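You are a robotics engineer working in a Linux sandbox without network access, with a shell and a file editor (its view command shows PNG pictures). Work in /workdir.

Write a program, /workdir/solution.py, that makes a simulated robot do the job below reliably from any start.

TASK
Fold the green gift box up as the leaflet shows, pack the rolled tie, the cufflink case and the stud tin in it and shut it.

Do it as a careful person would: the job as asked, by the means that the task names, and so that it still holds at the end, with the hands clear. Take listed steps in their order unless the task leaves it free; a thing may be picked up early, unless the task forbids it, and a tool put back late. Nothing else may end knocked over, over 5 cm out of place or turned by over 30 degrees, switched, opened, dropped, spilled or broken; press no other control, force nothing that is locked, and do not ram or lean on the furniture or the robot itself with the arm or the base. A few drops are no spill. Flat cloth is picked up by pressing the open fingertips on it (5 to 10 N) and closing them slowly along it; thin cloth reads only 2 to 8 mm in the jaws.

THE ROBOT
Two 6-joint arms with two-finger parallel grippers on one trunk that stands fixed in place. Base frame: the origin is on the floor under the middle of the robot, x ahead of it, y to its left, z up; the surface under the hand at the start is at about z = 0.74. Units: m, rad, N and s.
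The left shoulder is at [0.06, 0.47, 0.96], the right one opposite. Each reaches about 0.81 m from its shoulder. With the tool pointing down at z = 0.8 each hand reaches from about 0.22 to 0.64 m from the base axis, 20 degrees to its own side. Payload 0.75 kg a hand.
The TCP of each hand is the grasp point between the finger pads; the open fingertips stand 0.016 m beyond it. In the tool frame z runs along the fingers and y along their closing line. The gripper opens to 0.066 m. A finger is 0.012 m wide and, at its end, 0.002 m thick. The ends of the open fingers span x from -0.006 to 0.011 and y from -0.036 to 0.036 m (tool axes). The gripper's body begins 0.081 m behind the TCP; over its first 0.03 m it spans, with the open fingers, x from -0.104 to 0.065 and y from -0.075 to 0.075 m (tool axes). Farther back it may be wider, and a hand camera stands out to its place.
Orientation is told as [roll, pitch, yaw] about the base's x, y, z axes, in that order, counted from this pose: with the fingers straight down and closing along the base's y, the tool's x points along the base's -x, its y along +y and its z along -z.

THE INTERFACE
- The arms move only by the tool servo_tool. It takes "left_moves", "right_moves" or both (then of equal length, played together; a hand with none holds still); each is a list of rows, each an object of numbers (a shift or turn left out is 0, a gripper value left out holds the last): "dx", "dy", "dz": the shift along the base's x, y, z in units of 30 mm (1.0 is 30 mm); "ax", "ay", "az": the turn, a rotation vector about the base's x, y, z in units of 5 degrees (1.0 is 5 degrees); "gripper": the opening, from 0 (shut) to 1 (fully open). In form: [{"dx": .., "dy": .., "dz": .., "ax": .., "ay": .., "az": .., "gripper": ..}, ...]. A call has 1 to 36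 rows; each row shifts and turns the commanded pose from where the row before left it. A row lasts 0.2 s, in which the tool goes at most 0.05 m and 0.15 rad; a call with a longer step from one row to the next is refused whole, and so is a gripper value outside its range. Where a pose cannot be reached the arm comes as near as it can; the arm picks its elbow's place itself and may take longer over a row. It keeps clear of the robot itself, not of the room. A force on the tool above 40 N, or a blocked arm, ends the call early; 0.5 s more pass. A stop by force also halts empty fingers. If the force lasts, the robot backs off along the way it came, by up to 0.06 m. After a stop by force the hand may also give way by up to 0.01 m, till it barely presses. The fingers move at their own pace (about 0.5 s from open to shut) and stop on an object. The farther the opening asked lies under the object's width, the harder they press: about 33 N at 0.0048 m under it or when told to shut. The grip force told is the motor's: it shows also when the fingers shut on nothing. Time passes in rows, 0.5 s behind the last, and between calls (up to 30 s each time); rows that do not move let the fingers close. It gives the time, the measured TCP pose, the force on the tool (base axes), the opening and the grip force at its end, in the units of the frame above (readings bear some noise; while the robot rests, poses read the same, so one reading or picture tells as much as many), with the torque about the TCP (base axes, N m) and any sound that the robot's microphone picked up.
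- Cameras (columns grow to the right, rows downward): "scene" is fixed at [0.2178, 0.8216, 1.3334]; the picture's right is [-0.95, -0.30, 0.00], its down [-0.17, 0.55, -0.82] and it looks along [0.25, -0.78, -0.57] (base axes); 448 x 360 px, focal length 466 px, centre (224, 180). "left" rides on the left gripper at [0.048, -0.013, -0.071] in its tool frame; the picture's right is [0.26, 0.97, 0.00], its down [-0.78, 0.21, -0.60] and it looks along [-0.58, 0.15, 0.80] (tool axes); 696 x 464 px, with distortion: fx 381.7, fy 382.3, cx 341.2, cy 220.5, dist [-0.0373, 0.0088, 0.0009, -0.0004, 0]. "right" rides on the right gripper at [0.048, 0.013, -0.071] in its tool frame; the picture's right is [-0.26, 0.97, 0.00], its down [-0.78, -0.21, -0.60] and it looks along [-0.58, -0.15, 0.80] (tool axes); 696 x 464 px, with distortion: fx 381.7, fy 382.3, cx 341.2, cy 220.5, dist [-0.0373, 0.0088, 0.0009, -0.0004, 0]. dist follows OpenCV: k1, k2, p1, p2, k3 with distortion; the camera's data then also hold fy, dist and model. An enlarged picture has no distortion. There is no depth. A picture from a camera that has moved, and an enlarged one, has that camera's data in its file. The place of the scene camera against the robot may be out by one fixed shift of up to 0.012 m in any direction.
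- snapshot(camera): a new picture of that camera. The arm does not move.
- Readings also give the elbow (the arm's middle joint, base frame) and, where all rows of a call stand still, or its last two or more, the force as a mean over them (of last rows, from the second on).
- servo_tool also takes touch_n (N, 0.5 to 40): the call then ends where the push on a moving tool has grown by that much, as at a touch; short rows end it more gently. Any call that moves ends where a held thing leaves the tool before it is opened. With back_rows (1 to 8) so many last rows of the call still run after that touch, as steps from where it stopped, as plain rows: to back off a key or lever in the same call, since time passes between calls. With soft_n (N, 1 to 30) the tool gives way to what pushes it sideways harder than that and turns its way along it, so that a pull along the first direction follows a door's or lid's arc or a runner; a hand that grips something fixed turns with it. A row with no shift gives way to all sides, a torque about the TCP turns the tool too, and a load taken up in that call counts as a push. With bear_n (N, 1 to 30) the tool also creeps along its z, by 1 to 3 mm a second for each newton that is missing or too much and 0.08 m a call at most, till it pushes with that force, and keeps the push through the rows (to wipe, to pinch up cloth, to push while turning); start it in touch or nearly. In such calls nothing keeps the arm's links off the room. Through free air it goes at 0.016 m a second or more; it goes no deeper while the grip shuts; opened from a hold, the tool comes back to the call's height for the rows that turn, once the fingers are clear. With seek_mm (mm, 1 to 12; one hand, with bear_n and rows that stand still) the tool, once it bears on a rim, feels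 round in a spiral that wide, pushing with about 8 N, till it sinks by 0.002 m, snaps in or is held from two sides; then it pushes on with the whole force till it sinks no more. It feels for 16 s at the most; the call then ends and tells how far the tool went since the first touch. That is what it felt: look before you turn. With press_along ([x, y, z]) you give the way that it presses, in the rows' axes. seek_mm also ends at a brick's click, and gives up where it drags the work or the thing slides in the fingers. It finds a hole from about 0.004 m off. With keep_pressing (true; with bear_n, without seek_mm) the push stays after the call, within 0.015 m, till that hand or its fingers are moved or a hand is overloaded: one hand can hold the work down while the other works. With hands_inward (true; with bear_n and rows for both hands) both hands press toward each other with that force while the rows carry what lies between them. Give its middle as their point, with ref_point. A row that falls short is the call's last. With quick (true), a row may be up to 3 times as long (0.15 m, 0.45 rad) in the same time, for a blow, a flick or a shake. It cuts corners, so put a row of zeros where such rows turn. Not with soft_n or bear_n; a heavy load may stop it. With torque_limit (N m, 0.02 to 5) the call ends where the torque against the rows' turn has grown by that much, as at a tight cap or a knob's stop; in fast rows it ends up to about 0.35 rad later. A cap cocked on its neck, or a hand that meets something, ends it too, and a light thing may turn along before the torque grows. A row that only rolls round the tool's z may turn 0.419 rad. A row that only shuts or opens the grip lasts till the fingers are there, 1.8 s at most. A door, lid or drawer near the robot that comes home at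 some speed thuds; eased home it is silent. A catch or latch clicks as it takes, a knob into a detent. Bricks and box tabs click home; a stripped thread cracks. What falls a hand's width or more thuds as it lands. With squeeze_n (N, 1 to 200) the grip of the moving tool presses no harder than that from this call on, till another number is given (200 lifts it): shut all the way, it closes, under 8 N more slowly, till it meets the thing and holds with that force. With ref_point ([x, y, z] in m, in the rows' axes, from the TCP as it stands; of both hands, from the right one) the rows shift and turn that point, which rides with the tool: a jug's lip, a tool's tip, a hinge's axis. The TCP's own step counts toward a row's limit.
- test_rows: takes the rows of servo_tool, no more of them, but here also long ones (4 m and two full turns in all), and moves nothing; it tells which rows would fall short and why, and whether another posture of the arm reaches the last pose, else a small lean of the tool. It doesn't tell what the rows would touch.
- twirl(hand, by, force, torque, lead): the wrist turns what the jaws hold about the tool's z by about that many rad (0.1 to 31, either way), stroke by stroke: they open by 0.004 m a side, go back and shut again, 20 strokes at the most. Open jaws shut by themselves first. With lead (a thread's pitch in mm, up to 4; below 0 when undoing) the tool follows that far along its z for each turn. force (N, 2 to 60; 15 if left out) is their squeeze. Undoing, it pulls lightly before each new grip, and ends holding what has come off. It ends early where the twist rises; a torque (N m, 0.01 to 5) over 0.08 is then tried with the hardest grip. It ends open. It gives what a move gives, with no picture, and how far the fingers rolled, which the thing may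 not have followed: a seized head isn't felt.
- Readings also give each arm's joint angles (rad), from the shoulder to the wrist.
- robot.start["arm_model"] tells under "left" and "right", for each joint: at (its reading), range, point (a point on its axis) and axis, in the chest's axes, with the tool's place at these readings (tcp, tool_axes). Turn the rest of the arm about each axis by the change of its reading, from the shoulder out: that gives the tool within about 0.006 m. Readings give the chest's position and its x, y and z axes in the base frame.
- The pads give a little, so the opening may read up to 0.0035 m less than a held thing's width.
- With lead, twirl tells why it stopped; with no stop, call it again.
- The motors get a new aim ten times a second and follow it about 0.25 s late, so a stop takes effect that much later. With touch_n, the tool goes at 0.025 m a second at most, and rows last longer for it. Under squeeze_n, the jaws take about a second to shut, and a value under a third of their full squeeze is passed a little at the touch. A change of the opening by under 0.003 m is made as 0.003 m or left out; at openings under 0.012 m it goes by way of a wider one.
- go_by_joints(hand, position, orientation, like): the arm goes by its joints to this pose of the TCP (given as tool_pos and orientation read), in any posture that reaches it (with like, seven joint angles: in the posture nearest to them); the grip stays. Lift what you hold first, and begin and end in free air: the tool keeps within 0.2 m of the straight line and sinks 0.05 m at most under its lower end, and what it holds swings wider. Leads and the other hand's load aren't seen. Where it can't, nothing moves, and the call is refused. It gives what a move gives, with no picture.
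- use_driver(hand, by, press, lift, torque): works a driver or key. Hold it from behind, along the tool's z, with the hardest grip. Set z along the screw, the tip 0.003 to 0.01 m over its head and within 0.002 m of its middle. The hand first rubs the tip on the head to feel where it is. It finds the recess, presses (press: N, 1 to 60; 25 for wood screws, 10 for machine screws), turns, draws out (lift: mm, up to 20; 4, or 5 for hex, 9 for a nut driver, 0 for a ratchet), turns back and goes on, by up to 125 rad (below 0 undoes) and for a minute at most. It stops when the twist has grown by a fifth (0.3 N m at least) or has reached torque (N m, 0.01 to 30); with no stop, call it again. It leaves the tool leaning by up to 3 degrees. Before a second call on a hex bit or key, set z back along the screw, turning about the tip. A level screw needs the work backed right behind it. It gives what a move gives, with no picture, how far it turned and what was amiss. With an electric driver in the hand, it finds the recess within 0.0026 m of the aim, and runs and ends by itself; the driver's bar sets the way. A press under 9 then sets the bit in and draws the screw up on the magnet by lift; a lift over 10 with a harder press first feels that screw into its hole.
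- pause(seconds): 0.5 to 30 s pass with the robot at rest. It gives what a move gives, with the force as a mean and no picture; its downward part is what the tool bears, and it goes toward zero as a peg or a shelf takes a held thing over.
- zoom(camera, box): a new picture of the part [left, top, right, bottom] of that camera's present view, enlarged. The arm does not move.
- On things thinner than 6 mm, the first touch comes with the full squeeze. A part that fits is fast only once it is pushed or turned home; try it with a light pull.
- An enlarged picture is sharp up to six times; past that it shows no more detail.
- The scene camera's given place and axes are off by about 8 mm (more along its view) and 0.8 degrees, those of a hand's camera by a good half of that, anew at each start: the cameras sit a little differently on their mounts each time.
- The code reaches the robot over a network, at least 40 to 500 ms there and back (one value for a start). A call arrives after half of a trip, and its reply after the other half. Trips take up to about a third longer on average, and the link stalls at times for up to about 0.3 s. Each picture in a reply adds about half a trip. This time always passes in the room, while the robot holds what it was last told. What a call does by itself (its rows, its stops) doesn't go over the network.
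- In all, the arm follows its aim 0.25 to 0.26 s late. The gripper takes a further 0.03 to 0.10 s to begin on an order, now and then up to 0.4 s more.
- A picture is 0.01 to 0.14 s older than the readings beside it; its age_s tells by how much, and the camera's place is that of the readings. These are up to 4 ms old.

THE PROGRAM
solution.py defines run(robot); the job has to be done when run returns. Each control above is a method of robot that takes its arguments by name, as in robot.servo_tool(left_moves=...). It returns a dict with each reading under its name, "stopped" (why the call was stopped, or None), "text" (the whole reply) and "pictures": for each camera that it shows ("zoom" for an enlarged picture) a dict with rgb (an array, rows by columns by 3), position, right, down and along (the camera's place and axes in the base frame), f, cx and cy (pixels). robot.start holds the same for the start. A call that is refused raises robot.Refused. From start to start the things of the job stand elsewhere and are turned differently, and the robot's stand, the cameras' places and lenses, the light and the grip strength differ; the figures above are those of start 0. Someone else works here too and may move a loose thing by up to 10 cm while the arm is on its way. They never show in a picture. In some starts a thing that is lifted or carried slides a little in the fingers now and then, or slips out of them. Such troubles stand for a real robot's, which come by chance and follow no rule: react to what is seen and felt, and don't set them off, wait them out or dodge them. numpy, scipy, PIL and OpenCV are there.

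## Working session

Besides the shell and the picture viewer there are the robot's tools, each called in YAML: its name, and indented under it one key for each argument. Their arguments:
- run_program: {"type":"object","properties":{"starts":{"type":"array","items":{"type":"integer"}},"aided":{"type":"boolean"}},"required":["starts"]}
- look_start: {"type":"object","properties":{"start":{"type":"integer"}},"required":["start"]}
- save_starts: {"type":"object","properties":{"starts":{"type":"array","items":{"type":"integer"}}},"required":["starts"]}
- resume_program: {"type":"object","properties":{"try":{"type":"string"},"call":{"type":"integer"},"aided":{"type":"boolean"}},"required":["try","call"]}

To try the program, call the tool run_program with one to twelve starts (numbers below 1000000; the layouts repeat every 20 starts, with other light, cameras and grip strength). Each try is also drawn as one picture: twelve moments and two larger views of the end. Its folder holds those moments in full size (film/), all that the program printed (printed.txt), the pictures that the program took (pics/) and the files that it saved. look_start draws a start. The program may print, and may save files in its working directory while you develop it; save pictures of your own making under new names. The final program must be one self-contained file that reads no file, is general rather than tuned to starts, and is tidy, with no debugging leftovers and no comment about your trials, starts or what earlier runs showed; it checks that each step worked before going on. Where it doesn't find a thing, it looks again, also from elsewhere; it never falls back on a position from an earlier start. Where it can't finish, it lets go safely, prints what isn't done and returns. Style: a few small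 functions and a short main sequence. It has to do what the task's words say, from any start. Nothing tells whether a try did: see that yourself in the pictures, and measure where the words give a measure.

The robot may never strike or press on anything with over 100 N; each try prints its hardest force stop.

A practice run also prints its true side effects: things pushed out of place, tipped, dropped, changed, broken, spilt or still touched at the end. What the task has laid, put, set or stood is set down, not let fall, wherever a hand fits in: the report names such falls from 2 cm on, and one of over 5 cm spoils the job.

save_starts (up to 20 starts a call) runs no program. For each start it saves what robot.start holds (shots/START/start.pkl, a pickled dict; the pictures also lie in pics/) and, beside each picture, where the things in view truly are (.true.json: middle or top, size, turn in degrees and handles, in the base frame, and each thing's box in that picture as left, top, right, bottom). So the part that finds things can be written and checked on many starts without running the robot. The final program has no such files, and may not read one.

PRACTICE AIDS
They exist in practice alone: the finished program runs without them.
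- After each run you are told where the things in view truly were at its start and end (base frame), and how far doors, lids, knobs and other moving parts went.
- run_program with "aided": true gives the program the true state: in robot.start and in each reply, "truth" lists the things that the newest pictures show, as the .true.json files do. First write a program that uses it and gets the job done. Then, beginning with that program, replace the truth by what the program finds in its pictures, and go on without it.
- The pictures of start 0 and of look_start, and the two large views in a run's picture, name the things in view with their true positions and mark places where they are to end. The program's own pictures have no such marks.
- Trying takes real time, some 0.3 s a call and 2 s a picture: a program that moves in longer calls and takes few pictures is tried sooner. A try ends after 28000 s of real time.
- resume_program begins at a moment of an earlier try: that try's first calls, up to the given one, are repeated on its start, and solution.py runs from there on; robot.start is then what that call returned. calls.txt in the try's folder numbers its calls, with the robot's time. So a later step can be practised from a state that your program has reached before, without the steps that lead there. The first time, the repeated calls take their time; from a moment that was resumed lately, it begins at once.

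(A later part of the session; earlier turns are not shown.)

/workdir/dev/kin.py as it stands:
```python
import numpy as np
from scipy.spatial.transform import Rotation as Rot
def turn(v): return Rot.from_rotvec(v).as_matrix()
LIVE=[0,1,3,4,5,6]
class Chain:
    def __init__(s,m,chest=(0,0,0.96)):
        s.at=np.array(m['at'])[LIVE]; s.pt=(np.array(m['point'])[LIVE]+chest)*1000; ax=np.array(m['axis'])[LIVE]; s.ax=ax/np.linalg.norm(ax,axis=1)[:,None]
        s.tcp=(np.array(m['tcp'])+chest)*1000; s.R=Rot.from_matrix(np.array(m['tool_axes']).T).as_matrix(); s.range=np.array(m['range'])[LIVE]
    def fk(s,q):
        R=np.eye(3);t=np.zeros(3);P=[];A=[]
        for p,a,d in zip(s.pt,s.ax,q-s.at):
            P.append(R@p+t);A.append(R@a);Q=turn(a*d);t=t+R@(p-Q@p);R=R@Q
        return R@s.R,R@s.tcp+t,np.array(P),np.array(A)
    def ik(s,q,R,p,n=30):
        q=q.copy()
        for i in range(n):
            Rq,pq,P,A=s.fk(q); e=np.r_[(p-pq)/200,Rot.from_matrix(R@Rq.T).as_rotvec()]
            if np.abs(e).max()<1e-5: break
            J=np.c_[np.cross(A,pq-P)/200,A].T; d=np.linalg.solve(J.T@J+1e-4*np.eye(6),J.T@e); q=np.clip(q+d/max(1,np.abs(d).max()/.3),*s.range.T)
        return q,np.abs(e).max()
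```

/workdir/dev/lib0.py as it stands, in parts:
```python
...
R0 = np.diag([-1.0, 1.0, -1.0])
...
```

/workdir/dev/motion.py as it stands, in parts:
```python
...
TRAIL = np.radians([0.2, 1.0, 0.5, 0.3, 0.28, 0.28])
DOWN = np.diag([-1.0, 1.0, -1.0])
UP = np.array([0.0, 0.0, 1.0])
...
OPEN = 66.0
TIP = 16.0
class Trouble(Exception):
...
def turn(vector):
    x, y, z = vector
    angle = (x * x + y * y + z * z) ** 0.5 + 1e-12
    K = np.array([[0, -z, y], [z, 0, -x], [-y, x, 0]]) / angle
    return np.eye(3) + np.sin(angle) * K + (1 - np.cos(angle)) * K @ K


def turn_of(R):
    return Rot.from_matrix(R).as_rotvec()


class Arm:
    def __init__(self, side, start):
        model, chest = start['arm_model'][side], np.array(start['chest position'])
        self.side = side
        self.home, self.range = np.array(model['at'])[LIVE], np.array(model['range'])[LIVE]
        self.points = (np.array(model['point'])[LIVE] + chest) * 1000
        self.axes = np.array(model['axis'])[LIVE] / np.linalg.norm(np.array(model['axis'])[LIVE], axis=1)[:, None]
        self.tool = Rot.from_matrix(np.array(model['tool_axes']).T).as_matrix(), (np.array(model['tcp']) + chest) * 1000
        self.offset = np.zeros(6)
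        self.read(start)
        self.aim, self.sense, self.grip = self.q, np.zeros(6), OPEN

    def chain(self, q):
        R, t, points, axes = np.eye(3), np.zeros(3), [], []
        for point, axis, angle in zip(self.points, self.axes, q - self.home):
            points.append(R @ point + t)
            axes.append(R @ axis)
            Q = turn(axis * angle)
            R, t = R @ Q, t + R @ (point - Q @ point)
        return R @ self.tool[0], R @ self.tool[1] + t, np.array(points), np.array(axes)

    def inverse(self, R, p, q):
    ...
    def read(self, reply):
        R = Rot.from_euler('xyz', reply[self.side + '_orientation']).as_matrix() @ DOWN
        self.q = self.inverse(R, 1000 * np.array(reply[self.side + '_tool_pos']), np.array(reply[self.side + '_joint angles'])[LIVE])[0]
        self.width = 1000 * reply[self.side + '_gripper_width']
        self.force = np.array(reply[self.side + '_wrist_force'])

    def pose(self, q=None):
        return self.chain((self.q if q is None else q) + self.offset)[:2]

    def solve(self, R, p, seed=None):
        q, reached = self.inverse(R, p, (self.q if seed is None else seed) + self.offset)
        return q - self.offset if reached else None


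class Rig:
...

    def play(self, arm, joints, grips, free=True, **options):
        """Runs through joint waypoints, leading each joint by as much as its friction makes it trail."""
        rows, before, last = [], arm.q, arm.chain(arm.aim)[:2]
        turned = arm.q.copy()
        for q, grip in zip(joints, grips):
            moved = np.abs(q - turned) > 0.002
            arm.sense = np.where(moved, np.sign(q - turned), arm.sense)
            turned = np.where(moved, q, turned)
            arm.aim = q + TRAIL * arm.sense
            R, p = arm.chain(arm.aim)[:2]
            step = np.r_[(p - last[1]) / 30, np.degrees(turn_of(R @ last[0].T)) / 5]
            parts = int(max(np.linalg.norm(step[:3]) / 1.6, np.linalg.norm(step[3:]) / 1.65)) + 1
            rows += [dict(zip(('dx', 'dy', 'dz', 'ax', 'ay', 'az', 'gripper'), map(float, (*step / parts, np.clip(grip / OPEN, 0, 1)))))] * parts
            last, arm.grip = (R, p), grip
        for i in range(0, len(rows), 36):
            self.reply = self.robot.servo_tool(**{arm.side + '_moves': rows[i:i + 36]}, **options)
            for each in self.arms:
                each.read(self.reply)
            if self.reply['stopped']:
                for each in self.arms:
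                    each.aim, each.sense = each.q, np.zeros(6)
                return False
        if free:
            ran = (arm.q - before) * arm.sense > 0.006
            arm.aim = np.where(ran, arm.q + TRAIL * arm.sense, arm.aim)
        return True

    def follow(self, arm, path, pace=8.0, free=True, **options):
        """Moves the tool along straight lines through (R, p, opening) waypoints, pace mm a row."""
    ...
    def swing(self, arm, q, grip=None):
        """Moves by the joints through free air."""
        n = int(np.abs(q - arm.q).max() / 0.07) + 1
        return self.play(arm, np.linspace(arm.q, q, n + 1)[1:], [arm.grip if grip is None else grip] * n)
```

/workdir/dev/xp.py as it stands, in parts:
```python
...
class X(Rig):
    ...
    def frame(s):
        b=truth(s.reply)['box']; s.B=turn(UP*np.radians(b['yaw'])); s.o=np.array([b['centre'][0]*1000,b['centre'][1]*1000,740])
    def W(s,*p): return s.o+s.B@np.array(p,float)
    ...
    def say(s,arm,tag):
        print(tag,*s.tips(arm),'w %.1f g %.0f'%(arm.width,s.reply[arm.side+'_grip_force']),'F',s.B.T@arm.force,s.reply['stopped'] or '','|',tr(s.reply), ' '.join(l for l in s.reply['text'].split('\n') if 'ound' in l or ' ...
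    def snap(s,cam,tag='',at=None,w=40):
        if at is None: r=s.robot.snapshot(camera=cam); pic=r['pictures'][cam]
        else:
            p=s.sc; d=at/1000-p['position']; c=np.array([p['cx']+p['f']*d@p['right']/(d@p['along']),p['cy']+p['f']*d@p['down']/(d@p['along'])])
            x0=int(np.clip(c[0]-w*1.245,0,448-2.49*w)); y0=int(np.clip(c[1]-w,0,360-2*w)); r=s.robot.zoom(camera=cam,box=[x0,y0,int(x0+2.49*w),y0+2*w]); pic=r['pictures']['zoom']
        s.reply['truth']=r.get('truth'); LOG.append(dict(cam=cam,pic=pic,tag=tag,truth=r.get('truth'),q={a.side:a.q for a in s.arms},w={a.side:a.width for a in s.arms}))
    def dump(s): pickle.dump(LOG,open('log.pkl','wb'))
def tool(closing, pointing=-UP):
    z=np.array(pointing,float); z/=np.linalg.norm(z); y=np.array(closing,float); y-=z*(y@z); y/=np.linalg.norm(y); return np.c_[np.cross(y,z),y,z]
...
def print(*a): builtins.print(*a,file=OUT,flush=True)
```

```bash
cd /workdir; cat runs/015_start18/out.txt
```

```text
--- 3 0 -6
near [146.9 -53.3   9.9] [ 81.  -53.4  12.7] w 66.0 g 0 F [0.3 0.8 3.5]  | box [0.387, 0.006, 0.741] -13.0 tilt 0  
down [144.9 -56.   -0.1] [ 79.9 -55.5   2.8] w 65.1 g 0 F [ 7.6  8.1 19.6]  | box [0.387, 0.006, 0.741] -13.0 tilt 0  
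squeezed [143.2 -54.9   0.2] [ 87.1 -54.6   3. ] w 56.1 g 3 F [-10.5 -19.4  12.5]  | box [0.39, 0.005, 0.742] -13.0 tilt 0  
roll -1 [139.9 -55.9   2.8] [ 85.9 -55.6   3.2] w 54.0 g 5 F [15.  16.8  4. ]  | box [0.387, 0.005, 0.742] -13.0 tilt 0 RS=2.2 
roll 1 [140.  -56.    4.3] [ 86.1 -55.6   3. ] w 53.9 g 4 F [14.5 15.9  4.3]  | box [0.387, 0.005, 0.741] -13.0 tilt 0 RS=4.3 
roll 3 [139.8 -56.    6.4] [ 86.  -55.6   3.2] w 53.9 g 4 F [14.  15.   5.2]  | box [0.387, 0.005, 0.741] -13.0 tilt 0 RS=6.5 
roll 6 [139.3 -55.7   9.4] [ 86.  -55.4   3.2] w 53.7 g 4 F [12.6 14.2  5.1]  | box [0.387, 0.005, 0.741] -13.0 tilt 0 RS=9.6 
roll 9 [121.1 -54.2   8.4] [ 88.6 -54.5   3.2] w 32.9 g 0 F [2.8 6.6 1.6]  | box [0.389, 0.005, 0.742] -13.0 tilt 0  
--- 6 0 -6
near [144.1 -56.3   5.4] [ 78.2 -56.1   9.1] w 66.0 g 0 F [3.4 2.8 3.1]  | box [0.384, 0.007, 0.742] -14.0 tilt 0  
down [146.6 -54.2   0.1] [ 81.6 -53.1   3.3] w 65.1 g 0 F [-12.7 -20.9  12.1]  | box [0.384, 0.007, 0.742] -14.0 tilt 0  
squeezed [140.8 -52.4   0.2] [ 85.5 -52.3   2.8] w 55.4 g 5 F [ -8.9 -15.8  12.3]  | box [0.385, 0.007, 0.742] -14.0 tilt 0  
roll -1 [140.5 -52.4   3.1] [ 85.1 -52.4   3. ] w 55.4 g 5 F [14.2 16.8  2.6]  | box [0.385, 0.007, 0.741] -14.0 tilt 0 RS=3.4 
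roll 1 [139.2 -52.9   4.9] [ 84.8 -52.6   3.1] w 54.4 g 4 F [13.4 16.7  2.2]  | box [0.384, 0.007, 0.741] -14.0 tilt 0 RS=4.9 
roll 3 [139.1 -52.7   7. ] [ 84.9 -52.3   3.1] w 54.4 g 6 F [12.  15.   2.8]  | box [0.384, 0.007, 0.741] -14.0 tilt 0 RS=7.5 
roll 6 [122.1 -51.9   7.2] [ 89.2 -51.9   3.4] w 33.1 g 0 F [-3.4 -4.6 -0.6]  | box [0.385, 0.008, 0.742] -14.0 tilt 0  
--- 12 0 -8
near [142.6 -56.6   5.2] [ 77.  -56.5   8.5] w 65.7 g 0 F [-0.4  0.9  2.7]  | box [0.38, 0.011, 0.742] -15.0 tilt 0  
down [146.3 -52.4   0.1] [ 81.9 -51.4   3.5] w 64.5 g 0 F [-10.7 -16.3  14.8]  | box [0.38, 0.011, 0.742] -15.0 tilt 0  
squeezed [141.3 -51.3   1. ] [ 91.  -51.1   2.9] w 50.3 g 12 F [10.7 13.8 15.4]  | box [0.381, 0.011, 0.742] -15.0 tilt 0 RS=0.7 
roll -1 [106.9 -51.    3.2] [106.9 -51.    3.2] w 0.0 g 5 F [6.1 9.5 4.3]  | box [0.368, 0.017, 0.742] -16.0 tilt 0  
--- 3 0.25 -6
near [144.2 -54.   13.9] [ 78.5 -54.   17.3] w 65.8 g 0 F [ -8.7 -11.2   2.5]  | box [0.377, 0.013, 0.742] -15.0 tilt 0  
down [147.6 -53.1   2.7] [ 81.6 -53.4   5. ] w 66.0 g 0 F [-10.1 -14.6  14.3]  | box [0.378, 0.014, 0.742] -14.0 tilt 0  
squeezed [143.  -51.8   2.5] [ 84.3 -51.7   4.9] w 58.7 g 2 F [-10.4 -13.7  15.4]  | box [0.379, 0.015, 0.742] -14.0 tilt 0  
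roll -1 [138.  -53.9   5.7] [ 89.6 -53.5   5.5] w 48.4 g 2 F [5.7 6.2 2.2]  | box [0.376, 0.015, 0.742] -15.0 tilt 0 RS=1.9 
--- 2 0 -3
near [141.7 -59.6   1.9] [ 75.8 -59.9   5.7] w 66.0 g 0 F [ -8.1 -14.1   2.8]  | box [0.371, 0.018, 0.742] -16.0 tilt 0 RS=1.4 
down [145.9 -49.2   0.4] [ 80.1 -49.    3.3] w 65.8 g 0 F [-10.1 -19.1   4. ]  | box [0.371, 0.018, 0.742] -16.0 tilt 0 RS=1.4 
squeezed [139.4 -49.7   0.5] [ 83.6 -49.8   3. ] w 55.9 g 8 F [3.6 6.4 8.1]  | box [0.371, 0.018, 0.742] -16.0 tilt 0 RS=1.1 
roll -1 [138.7 -50.6   3. ] [ 83.7 -50.7   3.2] w 55.0 g 1 F [ 5.5  6.9 -1.6]  | box [0.37, 0.018, 0.742] -16.0 tilt 0 RS=2.6 
roll 1 [126.8 -50.6   4.4] [ 89.9 -50.7   3.3] w 36.9 g 0 F [ 8.1 16.7  0.4]  | box [0.368, 0.018, 0.741] -17.0 tilt 0 RS=0.8 
```

```bash
cd /workdir; cat > dev/trail4.py <<'E'
import sys, pickle, cv2; sys.path.insert(0,'dev')
from kin import *; from lib0 import rpy
np.set_printoptions(precision=2,suppress=True,linewidth=170)
im=np.full((4*260,6*260,3),255,np.uint8); row=0
for run in ('012_start18','012_start3'):
    L=pickle.load(open(f'runs/{run}/trail.pkl','rb'))
    for h in ('left','right'):
        ch=Chain(L['model'][h]); Q=[];C=[];T=[]
        for d in L['D']:
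            q=np.array(d['r'][h+'_joint angles'])[LIVE]; R,p,P,A=ch.fk(q)
            Q.append(ch.ik(q,rpy(d['r'][h+'_orientation']),1000*np.array(d['r'][h+'_tool_pos']))[0]); C.append(ch.ik(q,d['cmd'][h][1],1000*d['cmd'][h][0])[0])
            T.append(-np.c_[np.cross(A,p-P)/1000,A]@np.r_[d['r'][h+'_wrist_force'],d['r'][h+'_torque']])
        Q,C,T=map(np.array,(Q,C,T)); lag=C-Q; dl=np.diff(lag,axis=0); dT=np.diff(T,axis=0); keep=np.arange(1,len(Q))%7!=0
        K=[(dT[keep,j]**2).sum()/(dT[keep,j]*dl[keep,j]).sum() for j in range(6)]
        print(run,h,'K',np.array(K),'res deg',np.degrees(dl-dT/K)[keep].std(0)/1.41)
        dq=np.diff(Q,axis=0)
        print('   tau+',np.array([np.median(T[1:][dq[:,j]>.01,j]) for j in range(6)]),'tau-',np.array([np.median(T[1:][dq[:,j]<-.01,j]) for j in range(6)]),'sd',np.array([np.std(T[1:][dq[:,j]>.01,j]) for j in range(6)]))
        for j in range(6):
            o=np.array([j*260+130,row*260+130]); cv2.line(im,o-[120,0],o+[120,0],(200,200,200)); cv2.line(im,o-[0,120],o+[0,120],(200,200,200))
            for w,e in zip(np.degrees(dq[:,j]),T[1:,j]/np.abs(T[:,j]).max()): cv2.circle(im,(int(o[0]+np.clip(w*20,-125,125)),int(o[1]-e*110)),2,(0,0,200),-1)
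        row+=1
cv2.imwrite('/tmp/a.png',cv2.resize(im,None,fx=.7,fy=.7,interpolation=cv2.INTER_AREA))
E
python3 dev/trail4.py
```

```text
012_start18 left K [ 392.09  752.18  306.33 -162.45 -291.39   -7.38] res deg [0.19 0.87 0.18 1.21 0.36 1.17]
   tau+ [ 0.15 -0.66  2.86 -0.02 -1.58  0.  ] tau- [-0.38 -0.26 -3.43  0.07  0.95  0.01] sd [0.52 0.96 0.71 0.3  1.22 0.04]
012_start18 right K [ 304.57  252.42  360.72  648.89 -592.55   41.19] res deg [0.18 1.01 0.18 0.57 0.32 0.56]
   tau+ [ 0.24 -0.54  3.11  0.01 -1.29 -0.02] tau- [-0.23 -0.37 -3.21  0.02  1.7   0.  ] sd [0.35 0.89 0.7  0.24 1.48 0.04]
012_start3 left K [ 380.24  186.88  321.47 -150.68 -318.59   -8.95] res deg [0.2  0.94 0.17 0.66 0.31 0.69]
   tau+ [ 0.23 -0.56  2.62 -0.   -1.54 -0.01] tau- [-0.39 -0.55 -3.27  0.05  1.14  0.03] sd [0.54 0.85 0.89 0.29 1.34 0.05]
012_start3 right K [ 241.85  152.04  347.59  139.11 -400.01 -485.39] res deg [0.18 0.98 0.16 0.72 0.33 0.75]
   tau+ [ 0.25 -0.26  2.94 -0.01 -1.12 -0.01] tau- [-0.21 -0.45 -2.88  0.06  1.72 -0.  ] sd [0.35 0.94 0.64 0.26 1.45 0.04]
```

View /tmp/a.png

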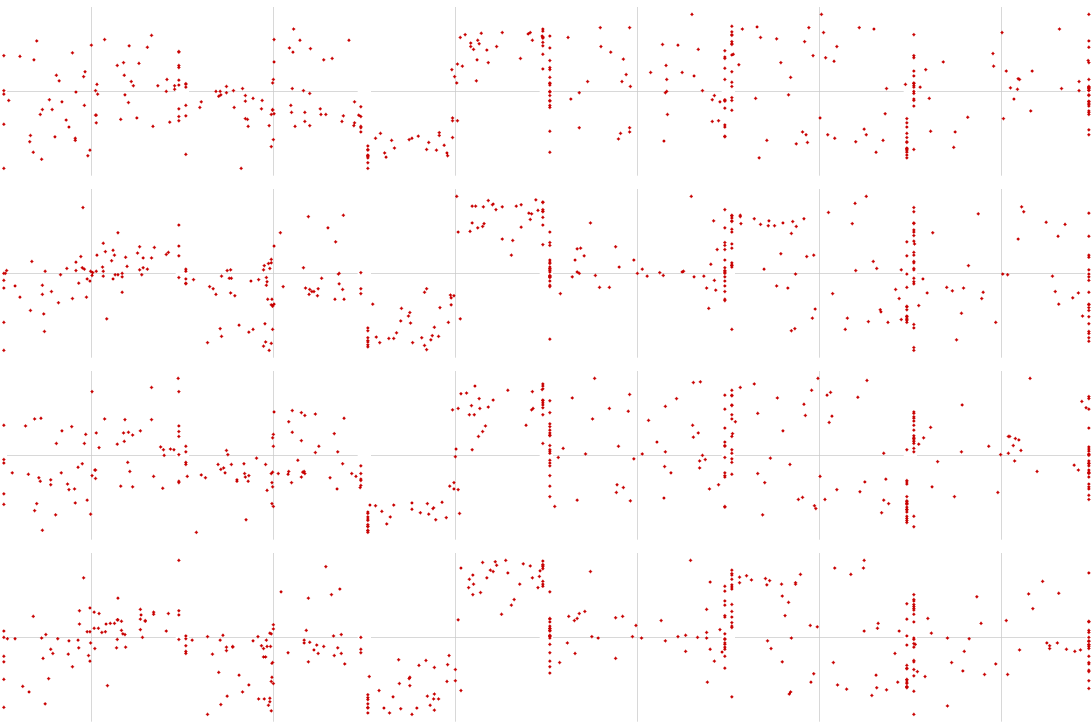

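```bash
cd /workdir; cat > dev/trail5.py <<'E'
import sys, pickle, cv2; sys.path.insert(0,'dev')
from kin import *; from lib0 import rpy
np.set_printoptions(precision=2,suppress=True,linewidth=170)
for run in ('012_start18','012_start3'):
    L=pickle.load(open(f'runs/{run}/trail.pkl','rb'))
    for h in ('left','right'):
        ch=Chain(L['model'][h]); Q=[];J=[];F=[]
        for d in L['D']:
            q=np.array(d['r'][h+'_joint angles'])[LIVE]; R,p,P,A=ch.fk(q); Q.append(q)
            J.append(np.c_[np.cross(A,p-P)/1000,A]); F.append(np.r_[d['r'][h+'_wrist_force'],d['r'][h+'_torque']])
        Q,J,F=map(np.array,(Q,J,F)); dq=np.diff(Q,axis=0); ok=(np.abs(dq)[:,1:3]>.008).all(1); S=np.sign(dq)[ok]; J=J[1:][ok]; F=F[1:][ok]
        for name,f in (('full',lambda J:np.linalg.inv(J)),('pos',lambda J:np.linalg.pinv(J[:,:3])),('damp.05',lambda J:np.linalg.solve(J.T@J+.0025*np.eye(6),J.T)),('3j',lambda J:np.c_[np.linalg.inv(J[:3,:3]),np.zeros((3,3))])):
            X=np.vstack([np.c_[-f(j)[:3]*s,-f(j)[:3,1:3]] for j,s in zip(J,S)]); Y=F[:,:3].ravel(); x=np.linalg.lstsq(X,Y,rcond=None)[0]
            print(run,h,name,x,'res %.2f of %.2f'%((Y-X@x).std(),Y.std()))
E
python3 dev/trail5.py
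```

```text
012_start18 left full [ 0.17  1.4   1.56 -0.03  0.18 -0.   -0.38 -0.24] res 1.04 of 5.84
012_start18 left pos [    0.08     0.75     3.49     0.21    -0.19 -2235.08    -0.32    -0.62] res 2.37 of 5.84
012_start18 left damp.05 [ 0.18  1.48  1.68  0.06  0.21 -0.   -0.39 -0.26] res 1.03 of 5.84
012_start18 left 3j [ 0.15  0.51  2.33 -0.    0.    0.   -0.34 -0.36] res 2.43 of 5.84
012_start18 right full [ 0.12  1.64  1.3  -0.04  0.16  0.05 -0.48 -0.19] res 0.80 of 5.69
012_start18 right pos [   0.2     1.29    3.24    0.47    0.17 -388.75   -0.26    0.08] res 2.33 of 5.69
012_start18 right damp.05 [ 0.15  1.74  1.41  0.06  0.18  0.03 -0.5  -0.2 ] res 0.76 of 5.69
012_start18 right 3j [ 0.14  0.99  1.89  0.    0.    0.   -0.27  0.06] res 2.41 of 5.69
012_start3 left full [ 0.18  1.71  1.36 -0.07  0.21  0.02 -0.53 -0.25] res 0.82 of 5.94
012_start3 left pos [ 0.25  1.02  3.23  0.4  -0.22 30.77 -0.44 -0.62] res 2.42 of 5.94
012_start3 left damp.05 [ 0.19  1.82  1.46  0.03  0.24  0.02 -0.56 -0.27] res 0.78 of 5.94
012_start3 left 3j [ 0.19  0.73  2.19  0.    0.    0.   -0.42 -0.37] res 2.43 of 5.94
012_start3 right full [ 0.12  1.75  1.24 -0.05  0.24  0.06 -0.49 -0.15] res 0.75 of 5.77
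012_start3 right pos [    0.19     1.35     3.04     0.11    -0.01 -1385.09    -0.22     0.15] res 2.38 of 5.77
012_start3 right damp.05 [ 0.17  1.86  1.34 -0.03  0.27  0.05 -0.5  -0.16] res 0.69 of 5.77
012_start3 right 3j [ 0.2   1.06  1.85  0.    0.    0.   -0.24  0.14] res 2.41 of 5.77
```

```bash
cd /workdir; cat > solution.py <<'E'
import sys; sys.path.insert(0,'/workdir/dev')
from xp import *
def run(robot):
    r=Rig(robot); a=r.right; D=[]; rng=np.random.default_rng(0)
    K=np.array([43,150,180,10,37,10.])
    def rec(tag): D.append((tag,a.aim.copy(),a.q.copy(),a.force.copy(),np.array(r.reply['right_torque']))); print(tag,a.pose()[1],a.force,r.reply['stopped'] or '')
    for R,p in ((DOWN,[430,-250,756.]),(tool([1,0,0],[0.2,0.3,-1]),[450,-230,758.])):
        p=np.array(p); r.swing(a,a.solve(R,p+UP*50),0); r.follow(a,[(R,p+UP*15,0)]); r.follow(a,[(R,p-UP*10,0)],pace=3,free=False); rec('down')
        for i in range(16):
            F=np.r_[rng.uniform(-5,5,2),-rng.uniform(8,20)]
            Rq,pq,P,A=a.chain(a.q); J=np.cross(A,pq+Rq[:,2]*16-P)/1000
            a.sense=np.zeros(6); T=TRAIL.copy(); TRAIL[:]=0
            r.play(a,np.linspace(a.aim,a.q+J@F/K+np.r_[0,0,0,rng.uniform(-.02,.02,3)],4)[1:],[0]*3,free=False); TRAIL[:]=T; rec(f'{F}')
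        r.follow(a,[(R,p+UP*60,0)])
    pickle.dump(dict(D=D,start={k:v for k,v in robot.start.items() if k!='pictures'}),open('stiff.pkl','wb'))
E
cat > dev/stiff.py <<'E'
import sys, pickle; sys.path.insert(0,'dev')
from motion import *
np.set_printoptions(precision=2,suppress=True,linewidth=170)
for run in sys.argv[1:]:
    L=pickle.load(open(run+'/stiff.pkl','rb')); a=Arm('right',L['start']); X=[];Y=[];TT=[];LL=[]
    for d0,d1 in zip(L['D'],L['D'][1:]):
        if d1[0]=='down': continue
        R,p,P,A=a.chain(d1[2]); J=np.c_[np.cross(A,p-P)/1000,A]; dl=(d1[1]-d1[2])-(d0[1]-d0[2])
        X.append(-np.linalg.inv(J)*dl); Y.append(np.r_[d1[3]-d0[3],d1[4]-d0[4]])
    X,Y=np.array(X),np.array(Y)
    for sl in (slice(0,3),slice(3,6)):
        K=np.linalg.lstsq(X[:,sl].reshape(-1,6),Y[:,sl].ravel(),rcond=None)[0]; print(run,K,'res',(Y[:,sl]-X[:,sl]@K).std(0),'of',Y[:,sl].std(0))
E
```

```text
(no output)
```

run_program:
  starts: [18,3]

```text
start 18: the program ran to its end; ended at 66 s after 40 calls; force stops 0; side effects: none; picture: runs/016_start18/film.png
truly, at the start (base frame, m): green gift box middle [0.387, 0.006, 0.741], turned -13.0 degrees; rolled tie middle [0.572, -0.323, 0.757], turned 171.0 degrees; green gift box inside top [0.387, 0.007, 0.743], turned -13.0 degrees; cufflink case middle [0.317, -0.36, 0.753], turned 135.0 degrees; stud tin middle [0.565, -0.128, 0.751], turned -126.0 degrees; green gift box left side middle [0.274, 0.033, 0.741], turned to 0.0 degrees (shut 90.0, open 0.0); green gift box left front ear middle [0.25, -0.072, 0.741], turned to -0.0 degrees (shut 90.0, open 0.0); green gift box left back ear middle [0.299, 0.135, 0.741], turned to 0.0 degrees (shut 90.0, open 0.0); green gift box inner wall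 middle [0.35, -0.15, 0.741], turned to 0.0 degrees (shut 90.0, open 0.0); green gift box front wall middle [0.362, -0.097, 0.741], turned to -0.0 degrees (shut 90.0, open 0.0); green gift box back wall middle [0.411, 0.109, 0.741], turned to -0.0 degrees (shut 90.0, open 0.0); green gift box wall top middle [0.356, -0.124, 0.741], turned to -0.0 degrees (shut 90.0, open 0.0); green gift box right side middle [0.499, -0.021, 0.741], turned to 0.0 degrees (shut 90.0, open 0.0); green gift box left lid wing middle [0.333, 0.234, 0.741], turned to 0.0 degrees (shut 90.0, open 0.0); green gift box right front ear middle [0.474, -0.125, 0.741], turned to -0.0 degrees (shut 90.0, open 0.0); green gift box lid middle [0.434, 0.207, 0.741], turned to 0.0 degrees (shut 90.0, open 0.0)
truly, at the end (base frame, m): green gift box middle [0.387, 0.006, 0.741], turned -13.0 degrees; rolled tie middle [0.572, -0.323, 0.757], turned 171.0 degrees; green gift box inside top [0.387, 0.007, 0.743], turned -13.0 degrees; cufflink case middle [0.317, -0.36, 0.753], turned 135.0 degrees; stud tin middle [0.565, -0.128, 0.751], turned -126.0 degrees; green gift box right front ear middle [0.474, -0.125, 0.741], turned to -0.0 degrees (shut 90.0, open 0.0); green gift box inner wall middle [0.35, -0.15, 0.741], turned to 0.0 degrees (shut 90.0, open 0.0); green gift box wall top middle [0.356, -0.124, 0.741], turned to -0.0 degrees (shut 90.0, open 0.0); green gift box front wall middle [0.362, -0.097, 0.741], turned to -0.0 degrees (shut 90.0, open 0.0); green gift box right side middle [0.499, -0.021, 0.741], turned to 0.0 degrees (shut 90.0, open 0.0); green gift box left front ear middle [0.25, -0.072, 0.741], turned to -0.0 degrees (shut 90.0, open 0.0); green gift box left side middle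 [0.274, 0.033, 0.741], turned to 0.0 degrees (shut 90.0, open 0.0); green gift box right back ear middle [0.523, 0.081, 0.741], turned to 0.0 degrees (shut 90.0, open 0.0); green gift box left back ear middle [0.299, 0.135, 0.741], turned to 0.0 degrees (shut 90.0, open 0.0); green gift box back wall middle [0.411, 0.109, 0.741], turned to -0.0 degrees (shut 90.0, open 0.0); green gift box left lid wing middle [0.333, 0.234, 0.741], turned to 0.0 degrees (shut 90.0, open 0.0)
truly, parts that move: green gift box left side turns from 90 (shut) to 0 (open) degrees: 0 at the start, 0 to 0 on the way, 0 at the end; green gift box left front ear turns from 90 (shut) to 0 (open) degrees: -0 at the start, -0 to -0 on the way, -0 at the end; green gift box left back ear turns from 90 (shut) to 0 (open) degrees: 0 at the start, 0 to 0 on the way, 0 at the end; green gift box inner wall turns from 90 (shut) to 0 (open) degrees: 0 at the start, 0 to 0 on the way, 0 at the end; green gift box front wall turns from 90 (shut) to 0 (open) degrees: -0 at the start, -0 to -0 on the way, -0 at the end; green gift box back wall turns from 90 (shut) to 0 (open) degrees: -0 at the start, -0 to -0 on the way, -0 at the end; green gift box wall top turns from 90 (shut) to 0 (open) degrees: -0 at the start, -0 to -0 on the way, -0 at the end; green gift box right side turns from 90 (shut) to 0 (open) degrees: 0 at the start, 0 to 0 on the way, 0 at the end

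start 3: the program ran to its end; ended at 57 s after 40 calls; force stops 1, the hardest at 40 N; side effects: none; picture: runs/016_start3/film.png
truly, at the start (base frame, m): green gift box middle [0.305, 0.193, 0.741], turned 1.0 degrees; rolled tie middle [0.569, -0.054, 0.757], turned -89.0 degrees; green gift box inside top [0.305, 0.195, 0.743], turned 1.0 degrees; cufflink case middle [0.326, -0.167, 0.753], turned 67.0 degrees; stud tin middle [0.325, -0.07, 0.751], turned 80.0 degrees; box leaflet middle [0.602, 0.266, 0.873], turned -87.0 degrees; green gift box right back ear middle [0.419, 0.3, 0.741], turned to 0.0 degrees (shut 90.0, open 0.0); green gift box right lid wing middle [0.408, 0.404, 0.741], turned to 0.0 degrees (shut 90.0, open 0.0); green gift box right side middle [0.421, 0.194, 0.741], turned to 0.0 degrees (shut 90.0, open 0.0); green gift box back wall middle [0.304, 0.299, 0.741], turned to -0.0 degrees (shut 90.0, open 0.0); green gift box lid middle [0.302, 0.399, 0.741], turned to 0.0 degrees (shut 90.0, open 0.0); green gift box right front ear middle [0.422, 0.087, 0.741], turned to -0.0 degrees (shut 90.0, open 0.0); green gift box lid flap middle [0.301, 0.495, 0.741], turned to 0.0 degrees (shut 90.0, open 0.0); green gift box front wall middle [0.306, 0.087, 0.741], turned to -0.0 degrees (shut 90.0, open 0.0); green gift box left back ear middle [0.188, 0.297, 0.741], turned to 0.0 degrees (shut 90.0, open 0.0); green gift box inner wall middle [0.307, 0.033, 0.741], turned to 0.0 degrees (shut 90.0, open 0.0)
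truly, at the end (base frame, m): green gift box middle [0.305, 0.193, 0.741], turned 1.0 degrees; rolled tie middle [0.569, -0.054, 0.757], turned -89.0 degrees; green gift box inside top [0.305, 0.195, 0.743], turned 1.0 degrees; cufflink case middle [0.326, -0.167, 0.753], turned 67.0 degrees; stud tin middle [0.325, -0.07, 0.751], turned 80.0 degrees; box leaflet middle [0.602, 0.266, 0.873], turned -87.0 degrees; green gift box right back ear middle [0.419, 0.3, 0.741], turned to 0.0 degrees (shut 90.0, open 0.0); green gift box right lid wing middle [0.408, 0.404, 0.741], turned to 0.0 degrees (shut 90.0, open 0.0); green gift box right side middle [0.421, 0.194, 0.741], turned to 0.0 degrees (shut 90.0, open 0.0); green gift box back wall middle [0.304, 0.299, 0.741], turned to -0.0 degrees (shut 90.0, open 0.0); green gift box lid middle [0.302, 0.399, 0.741], turned to 0.0 degrees (shut 90.0, open 0.0); green gift box inner wall middle [0.307, 0.033, 0.741], turned to 0.0 degrees (shut 90.0, open 0.0); green gift box right front ear middle [0.422, 0.087, 0.741], turned to -0.0 degrees (shut 90.0, open 0.0); green gift box wall top middle [0.307, 0.06, 0.741], turned to -0.0 degrees (shut 90.0, open 0.0); green gift box lid flap middle [0.301, 0.495, 0.741], turned to 0.0 degrees (shut 90.0, open 0.0); green gift box front wall middle [0.306, 0.087, 0.741], turned to -0.0 degrees (shut 90.0, open 0.0)
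truly, parts that move: green gift box right back ear turns from 90 (shut) to 0 (open) degrees: 0 at the start, 0 to 0 on the way, 0 at the end; green gift box right lid wing turns from 90 (shut) to 0 (open) degrees: 0 at the start, 0 to 0 on the way, 0 at the end; green gift box right side turns from 90 (shut) to 0 (open) degrees: 0 at the start, 0 to 0 on the way, 0 at the end; green gift box back wall turns from 90 (shut) to 0 (open) degrees: -0 at the start, -0 to -0 on the way, -0 at the end; green gift box lid turns from 90 (shut) to 0 (open) degrees: 0 at the start, 0 to 0 on the way, 0 at the end; green gift box right front ear turns from 90 (shut) to 0 (open) degrees: -0 at the start, -0 to -0 on the way, -0 at the end; green gift box lid flap turns from 90 (shut) to 0 (open) degrees: 0 at the start, 0 to 0 on the way, 0 at the end; green gift box front wall turns from 90 (shut) to 0 (open) degrees: -0 at the start, -0 to -0 on the way, -0 at the end
```

```bash
cd /workdir; python3 dev/stiff.py runs/016_start18 runs/016_start3; head -20 runs/016_start18/out.txt
```

```text
runs/016_start18 [151.57 132.6  272.22  19.88  46.65 -19.38] res [4.89 2.75 3.71] of [15.36 15.59  8.11]
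runs/016_start18 [  1.15 -23.04 -10.24   5.61  12.84  -2.34] res [0.2  0.26 0.26] of [0.46 0.49 0.23]
runs/016_start3 [154.35 149.16 266.34  25.92  26.59 -36.48] res [4.1  2.34 3.31] of [16.04 15.27  8.57]
runs/016_start3 [ 2.82 -4.65  1.28  6.17  9.93 -3.22] res [0.18 0.28 0.26] of [0.49 0.41 0.2 ]
down [ 431.7 -249.4  756.7] [-13.8  -8.3  24.7] 
[ 1.4 -2.3 -8.5] [ 432.3 -252.6  756.8] [ 0.6 12.6 10.6] 
[  1.1   2.3 -14.5] [ 432.1 -253.2  757. ] [12.7 -2.6 18.8] 
[  3.6  -4.7 -16.8] [ 435.2 -263.2  756.4] [-3.6 20.7 23.9] 
[-2.  -0.8 -8.3] [ 435.  -263.8  756.7] [13.8  7.7  9.4] 
[  1.2  -1.2 -20. ] [ 435.1 -264.2  756.6] [11.1  9.8 22.5] 
[ 1.9 -1.1 -9.6] [ 435.2 -264.1  756.6] [-0.8  8.3 11. ] 
[ -0.1   3.9 -19.2] [ 435.2 -264.2  756.8] [17.7 -8.  25.9] 
[  0.9  -1.6 -12.7] [ 435.4 -264.4  756.7] [ 6.6 10.7 16.2] 
[ -4.2   3.3 -17.4] [ 428.7 -260.9  756.8] [22.6 -5.2 20.8] 
[ -1.6  -3.5 -13.4] [ 427.5 -260.5  756.8] [10.7 15.7 16.8] 
[-1.  -3.  -9.1] [ 427.3 -261.1  756.8] [ 6.  11.8 10.4] 
[ -3.    4.4 -12.4] [ 422.1 -255.8  756.9] [ 13.5 -11.   18.5] 
[ -0.6   4.5 -14. ] [ 419.6 -252.9  757. ] [13.8 -9.3 19.1] 
[  4.5  -0.4 -17.1] [ 419.8 -252.9  756.6] [-4.4 11.8 24.3] 
[ -0.9   2.3 -16.5] [ 419.6 -253.2  757. ] [12.7 -8.5 25.6] 
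[ 4.3  4.7 -8.2] [ 419.5 -250.7  757.3] [ 6.3 -5.7 10.5] 
down [ 452.7 -229.8  757.6] [-20.1 -12.4  24.1] 
[ -3.5   4.7 -18.7] [ 450.7 -229.   757.7] [ 20.8 -13.1  22.1] 
[  3.    4.2 -11.2] [ 450.1 -227.9  757.8] [-3.3 -9.3 14. ] 
```

```bash
cd /workdir; cat > dev/stiff.py <<'E'
import sys, pickle; sys.path.insert(0,'dev')
from motion import *
from scipy.optimize import least_squares
np.set_printoptions(precision=2,suppress=True,linewidth=170)
for run in sys.argv[1:]:
    L=pickle.load(open(run+'/stiff.pkl','rb')); a=Arm('right',L['start'])
    for part in (L['D'][:17],L['D'][17:]):
        Ji=[];lag=[];F=[]
        for d in part:
            R,p,P,A=a.chain(d[2]); J=np.c_[np.cross(A,p-P)/1000,A]; Ji.append(np.linalg.inv(J)); lag.append(d[1]-d[2]); F.append(np.r_[d[3],d[4]])
            if run.endswith('18'): print(np.degrees(d[1]-d[2]),-J@F[-1],d[4])
        Ji,lag,F=map(np.array,(Ji,lag,F))
        def res(x):
            l=lag-np.radians(x[6:12]); l=np.sign(l)*np.maximum(0,np.abs(l)-np.radians(x[12:]))
            return np.r_[(np.einsum('nij,nj->ni',Ji,-x[:6]*l)-F)[:,:3].ravel(),x[6:]/.5,(x[:6]-x0[:6])/x0[:6]]
        x0=np.r_[100,150,250,10,40,10,np.zeros(6),np.full(6,.1)]; s=least_squares(res,x0,loss='soft_l1'); print(run,s.x.reshape(3,6),np.abs(s.fun[:51]).reshape(-1,3).max(1))
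E
python3 dev/stiff.py runs/016_start18 runs/016_start3
```

```text
[ 0.08  2.4  -0.45  0.22 -1.34  0.36] [ 0.03  6.88 -1.99 -0.07 -3.7   0.01] [-0.16  0.51  0.01]
[-1.73  1.43  0.53 -1.51  0.46 -0.06] [-4.46  6.29  5.43 -1.68  1.77 -0.11] [ 0.43 -0.09 -0.1 ]
[1.23 2.36 0.46 1.47 0.22 0.48] [3.52 9.72 7.61 1.56 1.58 0.21] [-0.34  0.17  0.2 ]
[-2.91  2.68  0.84 -2.7   0.32  0.14] [-8.32 11.99  8.26 -3.11  1.92 -0.2 ] [ 0.69  0.09 -0.19]
[0.17 1.62 0.76 0.03 1.02 0.24] [-0.04  7.45  8.73  0.22  3.35 -0.01] [ 0.12 -0.18  0.  ]
[-0.64  3.24  1.23 -0.01  0.31  0.37] [-1.46 12.26 10.38 -0.12  2.58  0.08] [-0.17  0.26  0.07]
[-1.    1.5   0.45 -1.02 -0.2  -0.27] [-3.1   5.46  3.76 -1.23  0.79 -0.18] [ 0.19  0.05 -0.18]
[2.24 3.21 0.62 2.57 0.07 0.85] [ 6.41 12.91  9.66  2.76  1.69  0.25] [-0.57  0.24  0.23]
[-0.89  2.18  0.61 -0.77 -0.19  0.36] [-2.62  8.84  7.64 -0.9   1.94 -0.03] [ 0.03  0.39 -0.04]
[2.48 3.2  1.12 2.38 0.84 0.11] [ 6.46 12.51 11.61  2.57  3.58  0.18] [-0.15 -0.36  0.18]
[-1.31  2.44  1.3  -1.36  0.2   0.03] [-3.41 10.38 10.37 -1.39  3.18 -0.12] [ 0.12  0.3  -0.12]
[-1.2   1.76  0.72 -1.46  0.47  0.3 ] [-2.94  6.97  7.07 -1.29  2.52 -0.14] [ 0.42 -0.13 -0.14]
[2.52 2.11 0.72 2.24 0.07 0.38] [6.79 9.28 6.56 2.56 1.46 0.08] [-0.21 -0.42  0.08]
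[ 2.24  2.26  0.35  2.17 -0.1   0.14] [6.19 9.17 6.57 2.38 1.16 0.14] [-0.51  0.06  0.15]
[-1.71  2.59  0.17 -1.86 -0.47 -0.04] [-5.02 10.16  5.37 -2.15 -0.14 -0.19] [ 0.07  0.63 -0.18]
[ 1.72  2.95  0.42  1.79 -0.27  0.9 ] [ 5.49 11.5   7.43  2.15  0.84  0.3 ] [-0.55  0.38  0.32]
[ 1.08  0.8  -0.24  1.17 -0.72  0.74] [3.2  4.36 2.65 1.31 0.02 0.21] [-0.46  0.41  0.23]
runs/016_start18 [[100.93 150.12 250.07   9.93  40.15  10.09]
 [ -0.12  -0.3   -0.45  -0.02   0.18  -0.03]
 [ -0.72  -0.3   -0.21   0.04  -0.8    0.01]] [4.41 3.29 5.07 5.43 4.96 1.49 7.87 7.02 2.7  6.17 2.85 2.27 5.47 2.77 3.35 4.53 1.05]
[ 0.06  2.31 -0.63  0.06 -0.77 -0.2 ] [-0.09  5.76 -4.54  0.32 -3.48  0.02] [-0.21  0.49  0.13]
[3.49 3.47 1.59 0.72 2.   0.07] [10.28 13.14 11.21  0.77  5.52  0.07] [-0.11 -0.63 -0.15]
[ 1.07  1.63  0.17  0.25 -0.22  0.18] [ 2.7   4.61  0.05  0.47 -0.45  0.07] [-0.18  0.29  0.13]
[ 2.32  3.13  1.59 -0.55  2.13  0.71] [ 6.17 11.99 11.37  0.17  5.09  0.06] [ 0.01 -0.73 -0.16]
[-1.09  3.21  1.22 -1.86  1.18  0.29] [-4.   10.96  9.05 -1.48  2.3  -0.08] [ 0.36 -0.51 -0.17]
[ 0.06  3.61  1.75 -1.87  1.38  0.83] [-0.55 13.45 12.77 -1.12  4.11 -0.04] [ 0.23 -0.23 -0.07]
[-2.12  1.49  0.54 -1.8  -0.34  0.93] [-5.43  5.18  3.01 -1.09 -0.12  0.02] [ 0.05 -0.11  0.  ]
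[-0.55  1.79  0.42 -1.45  0.53  1.22] [-1.69  6.06  4.01 -0.5   0.9   0.05] [ 0.03 -0.27 -0.02]
[-2.1   2.26  0.66 -2.39  0.42  0.81] [-5.33  7.44  4.21 -1.4   0.28 -0.14] [ 0.34 -0.34 -0.18]
[2.29 1.45 0.39 0.27 0.59 0.85] [5.93 6.97 3.88 0.89 1.74 0.16] [-0.24 -0.11  0.09]
[ 0.77  1.97  1.42 -1.35  1.38  1.28] [ 1.69  8.26  9.26 -0.22  3.83  0.16] [ 0.03 -0.59  0.  ]
[-3.51  3.08  1.14 -3.05 -0.4   0.82] [-9.38 11.79  7.65 -2.41  0.49 -0.16] [ 0.43 -0.08 -0.11]
[2.47 2.93 0.91 0.31 0.71 0.43] [ 6.82 10.03  5.18  0.86  2.02  0.04] [-0.13 -0.23 -0.04]
[-1.03  1.81  0.3  -1.61 -0.41  1.06] [-3.28  8.61  3.18 -0.75 -0.63  0.06] [-0.03  0.34  0.15]
[ 0.64  2.39  0.64 -0.75  0.35  1.03] [0.96 6.15 2.2  0.14 0.47 0.13] [-0.03 -0.44  0.01]
[-2.23  1.44  0.59 -1.64 -0.13  0.46] [-5.69  5.    2.06 -1.32 -0.55 -0.12] [ 0.31 -0.26 -0.14]
[ 2.7   2.58  0.89 -0.37  0.43  1.53] [ 7.53 10.81  7.46  0.93  2.92  0.17] [-0.36  0.14  0.15]
runs/016_start18 [[101.22 149.14 250.79   9.87  40.08   9.83]
 [  0.07  -0.16  -0.13   0.01   0.23   0.31]
 [ -0.63  -0.16   0.02   0.14   0.35   0.51]] [5.04 3.53 2.32 2.72 3.68 4.05 1.62 3.92 0.66 3.56 2.74 2.65 2.76 7.68 4.66 5.27 3.55]
runs/016_start3 [[134.15 159.35 264.44   9.19  40.8   10.82]
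 [ -0.1   -0.2   -0.48   0.01   0.12  -0.03]
 [ -0.31  -0.2    0.04   0.02  -0.27   0.32]] [2.9  1.   4.11 1.3  2.02 3.94 2.23 4.07 2.46 3.99 4.15 2.34 4.22 2.86 2.47 2.88 5.9 ]
runs/016_start3 [[101.24 149.54 250.6    9.23  39.96   9.82]
 [ -0.    -0.16  -0.2    0.03   0.17   0.22]
 [ -0.6   -0.16  -0.19   0.34   0.47   0.16]] [4.34 5.19 1.4  2.2  5.79 5.11 0.95 2.2  3.4  4.49 2.43 6.32 5.19 3.55 2.55 2.44 4.97]
```

```bash
cd /workdir; python3 - <<'E'
s=open('dev/motion.py').read()
s=s.replace("DOWN = np.diag","STIFFNESS = np.array([158.0, 200.0, 320.0, 63.0, 110.0, 30.0])\nDOWN = np.diag")
s=s.replace("self.aim, self.sense, self.grip = self.q, np.zeros(6), OPEN","self.grip = OPEN\n        self.let_be()")
s=s.replace("""    def chain(self, q):""","""    def let_be(self):
        self.goal, self.aim, self.sense, self.load = self.q, self.q, np.zeros(6), np.zeros(6)

    def chain(self, q):""")
a=s.index("    def play(self"); 
s=s[:a]+'''    def play(self, arm, joints, grips, loads=None, **options):
        """Runs through joint waypoints, leading each joint by what its load and its friction take."""
        rows, before, last = [], arm.q, arm.chain(arm.aim)[:2]
        turned = arm.goal + arm.load
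        for arm.goal, arm.grip, arm.load in zip(joints, grips, np.zeros_like(joints) if loads is None else loads):
            q = arm.goal + arm.load
            moved = np.abs(q - turned) > 0.002
            arm.sense, turned = np.where(moved, np.sign(q - turned), arm.sense), np.where(moved, q, turned)
            arm.aim = q + TRAIL * arm.sense
            R, p = arm.chain(arm.aim)[:2]
            step = np.r_[(p - last[1]) / 30, np.degrees(turn_of(R @ last[0].T)) / 5]
            parts = int(max(np.linalg.norm(step[:3]) / 1.6, np.linalg.norm(step[3:]) / 1.65)) + 1
            rows += [dict(zip(('dx', 'dy', 'dz', 'ax', 'ay', 'az', 'gripper'), map(float, (*step / parts, np.clip(arm.grip / OPEN, 0, 1)))))] * parts
            last = R, p
        for i in range(0, len(rows), 36):
            self.reply = self.robot.servo_tool(**{arm.side + '_moves': rows[i:i + 36]}, **options)
            for each in self.arms:
                each.read(self.reply)
            if self.reply['stopped']:
                for each in self.arms:
                    each.let_be()
                return False
        if not arm.load.any():
            arm.aim = np.where((arm.q - before) * arm.sense > 0.006, arm.q + TRAIL * arm.sense, arm.aim)
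            arm.goal = arm.aim - TRAIL * arm.sense
        return True

    def follow(self, arm, path, pace=8.0, push=None, at=(0, 0, TIP), **options):
        """Moves the tool along straight lines through (R, p, opening) waypoints, pace mm a row,
        bearing with the force push (N) on the point at of the tool."""
        joints, grips, loads = [arm.goal], [arm.grip], [arm.load]
        for R, p, grip in path:
            (R0, p0), grip0, load0 = arm.pose(joints[-1]), grips[-1], loads[-1]
            end = arm.solve(R, p, joints[-1])
            if end is None:
                raise Trouble('a pose is out of reach')
            _, _, points, axes = arm.chain(end + arm.offset)
            load = np.zeros(6) if push is None else np.cross(axes, p + R @ at - points) @ push / 1000 / STIFFNESS
            spin = turn_of(R @ R0.T)
            n = int(max(max(np.linalg.norm(p - p0), 100 * np.linalg.norm(spin), abs(grip - grip0) / 2) / pace, np.abs(load - load0).max() / 0.01)) + 1
            for k in np.arange(1, n + 1) / n:
                joints.append(arm.inverse(turn(spin * k) @ R0, p0 + (p - p0) * k, joints[-1] + arm.offset)[0] - arm.offset)
                grips.append(grip0 + (grip - grip0) * k)
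                loads.append(load0 + (load - load0) * k)
        return self.play(arm, joints[1:], grips[1:], loads[1:], **options)

    def clasp(self, arm, grip, rows=4, **options):
        return self.play(arm, [arm.goal] * rows, [grip] * rows, [arm.load] * rows, **options)

    def swing(self, arm, q, grip=None):
        """Moves by the joints through free air."""
        n = int(np.abs(q - arm.goal).max() / 0.07) + 1
        return self.play(arm, np.linspace(arm.goal, q, n + 1)[1:], [arm.grip if grip is None else grip] * n)
'''
open('dev/motion.py','w').write(s)
E
cat > solution.py <<'E'
import sys; sys.path.insert(0,'/workdir/dev')
from xp import *
def run(robot):
    r=X(robot); a=r.right
    r.follow(r.left,[(r.left.pose()[0],np.array([330,300,1000.]),66)],pace=30)
    def P(phi,w,inner=-13,z=3,grip=None):
        Q=turn(axis*np.radians(phi)); R=Q@tool(-out); f=np.sign(R[:,1]@out)
        return R,H+out*inner+UP*z-R@[0,-f*w/2,TIP],w if grip is None else grip
    try:
      for k,(sq,N) in enumerate([(3,12),(5,12),(7,15),(10,18),(14,22)]):
        r.frame(); u,v,_=r.B.T; out=u; H=r.W(91.5,-55,0); axis=np.cross(out,UP); print('---',sq,N)
        R,p,_=P(-3,66,z=40); r.swing(a,a.solve(R,p),66)
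        r.follow(a,[P(-3,66,z=6)]); r.say(a,'near')
        r.follow(a,[P(-3,66)],pace=3,push=-UP*N,at=(0,15,TIP)); r.snap('right','down'); r.say(a,'down')
        r.follow(a,[P(-3,60,grip=0)],pace=30,push=-UP*N,at=(0,15,TIP),squeeze_n=sq); r.clasp(a,0); r.say(a,'squeezed')
        w=a.width
        r.follow(a,[P(8,w,grip=0)],pace=6,push=-UP*N,at=(0,30,TIP)); r.say(a,'rolled')
        for i in range(3):
            if a.width<w-6: break
            r.clasp(a,0,5); r.say(a,'held')
        r.clasp(a,66,2)
        r.follow(a,[P(8,66),P(0,66,z=40)],pace=8); r.snap('right')
    finally: r.dump()
E
```

```text
(no output)
```

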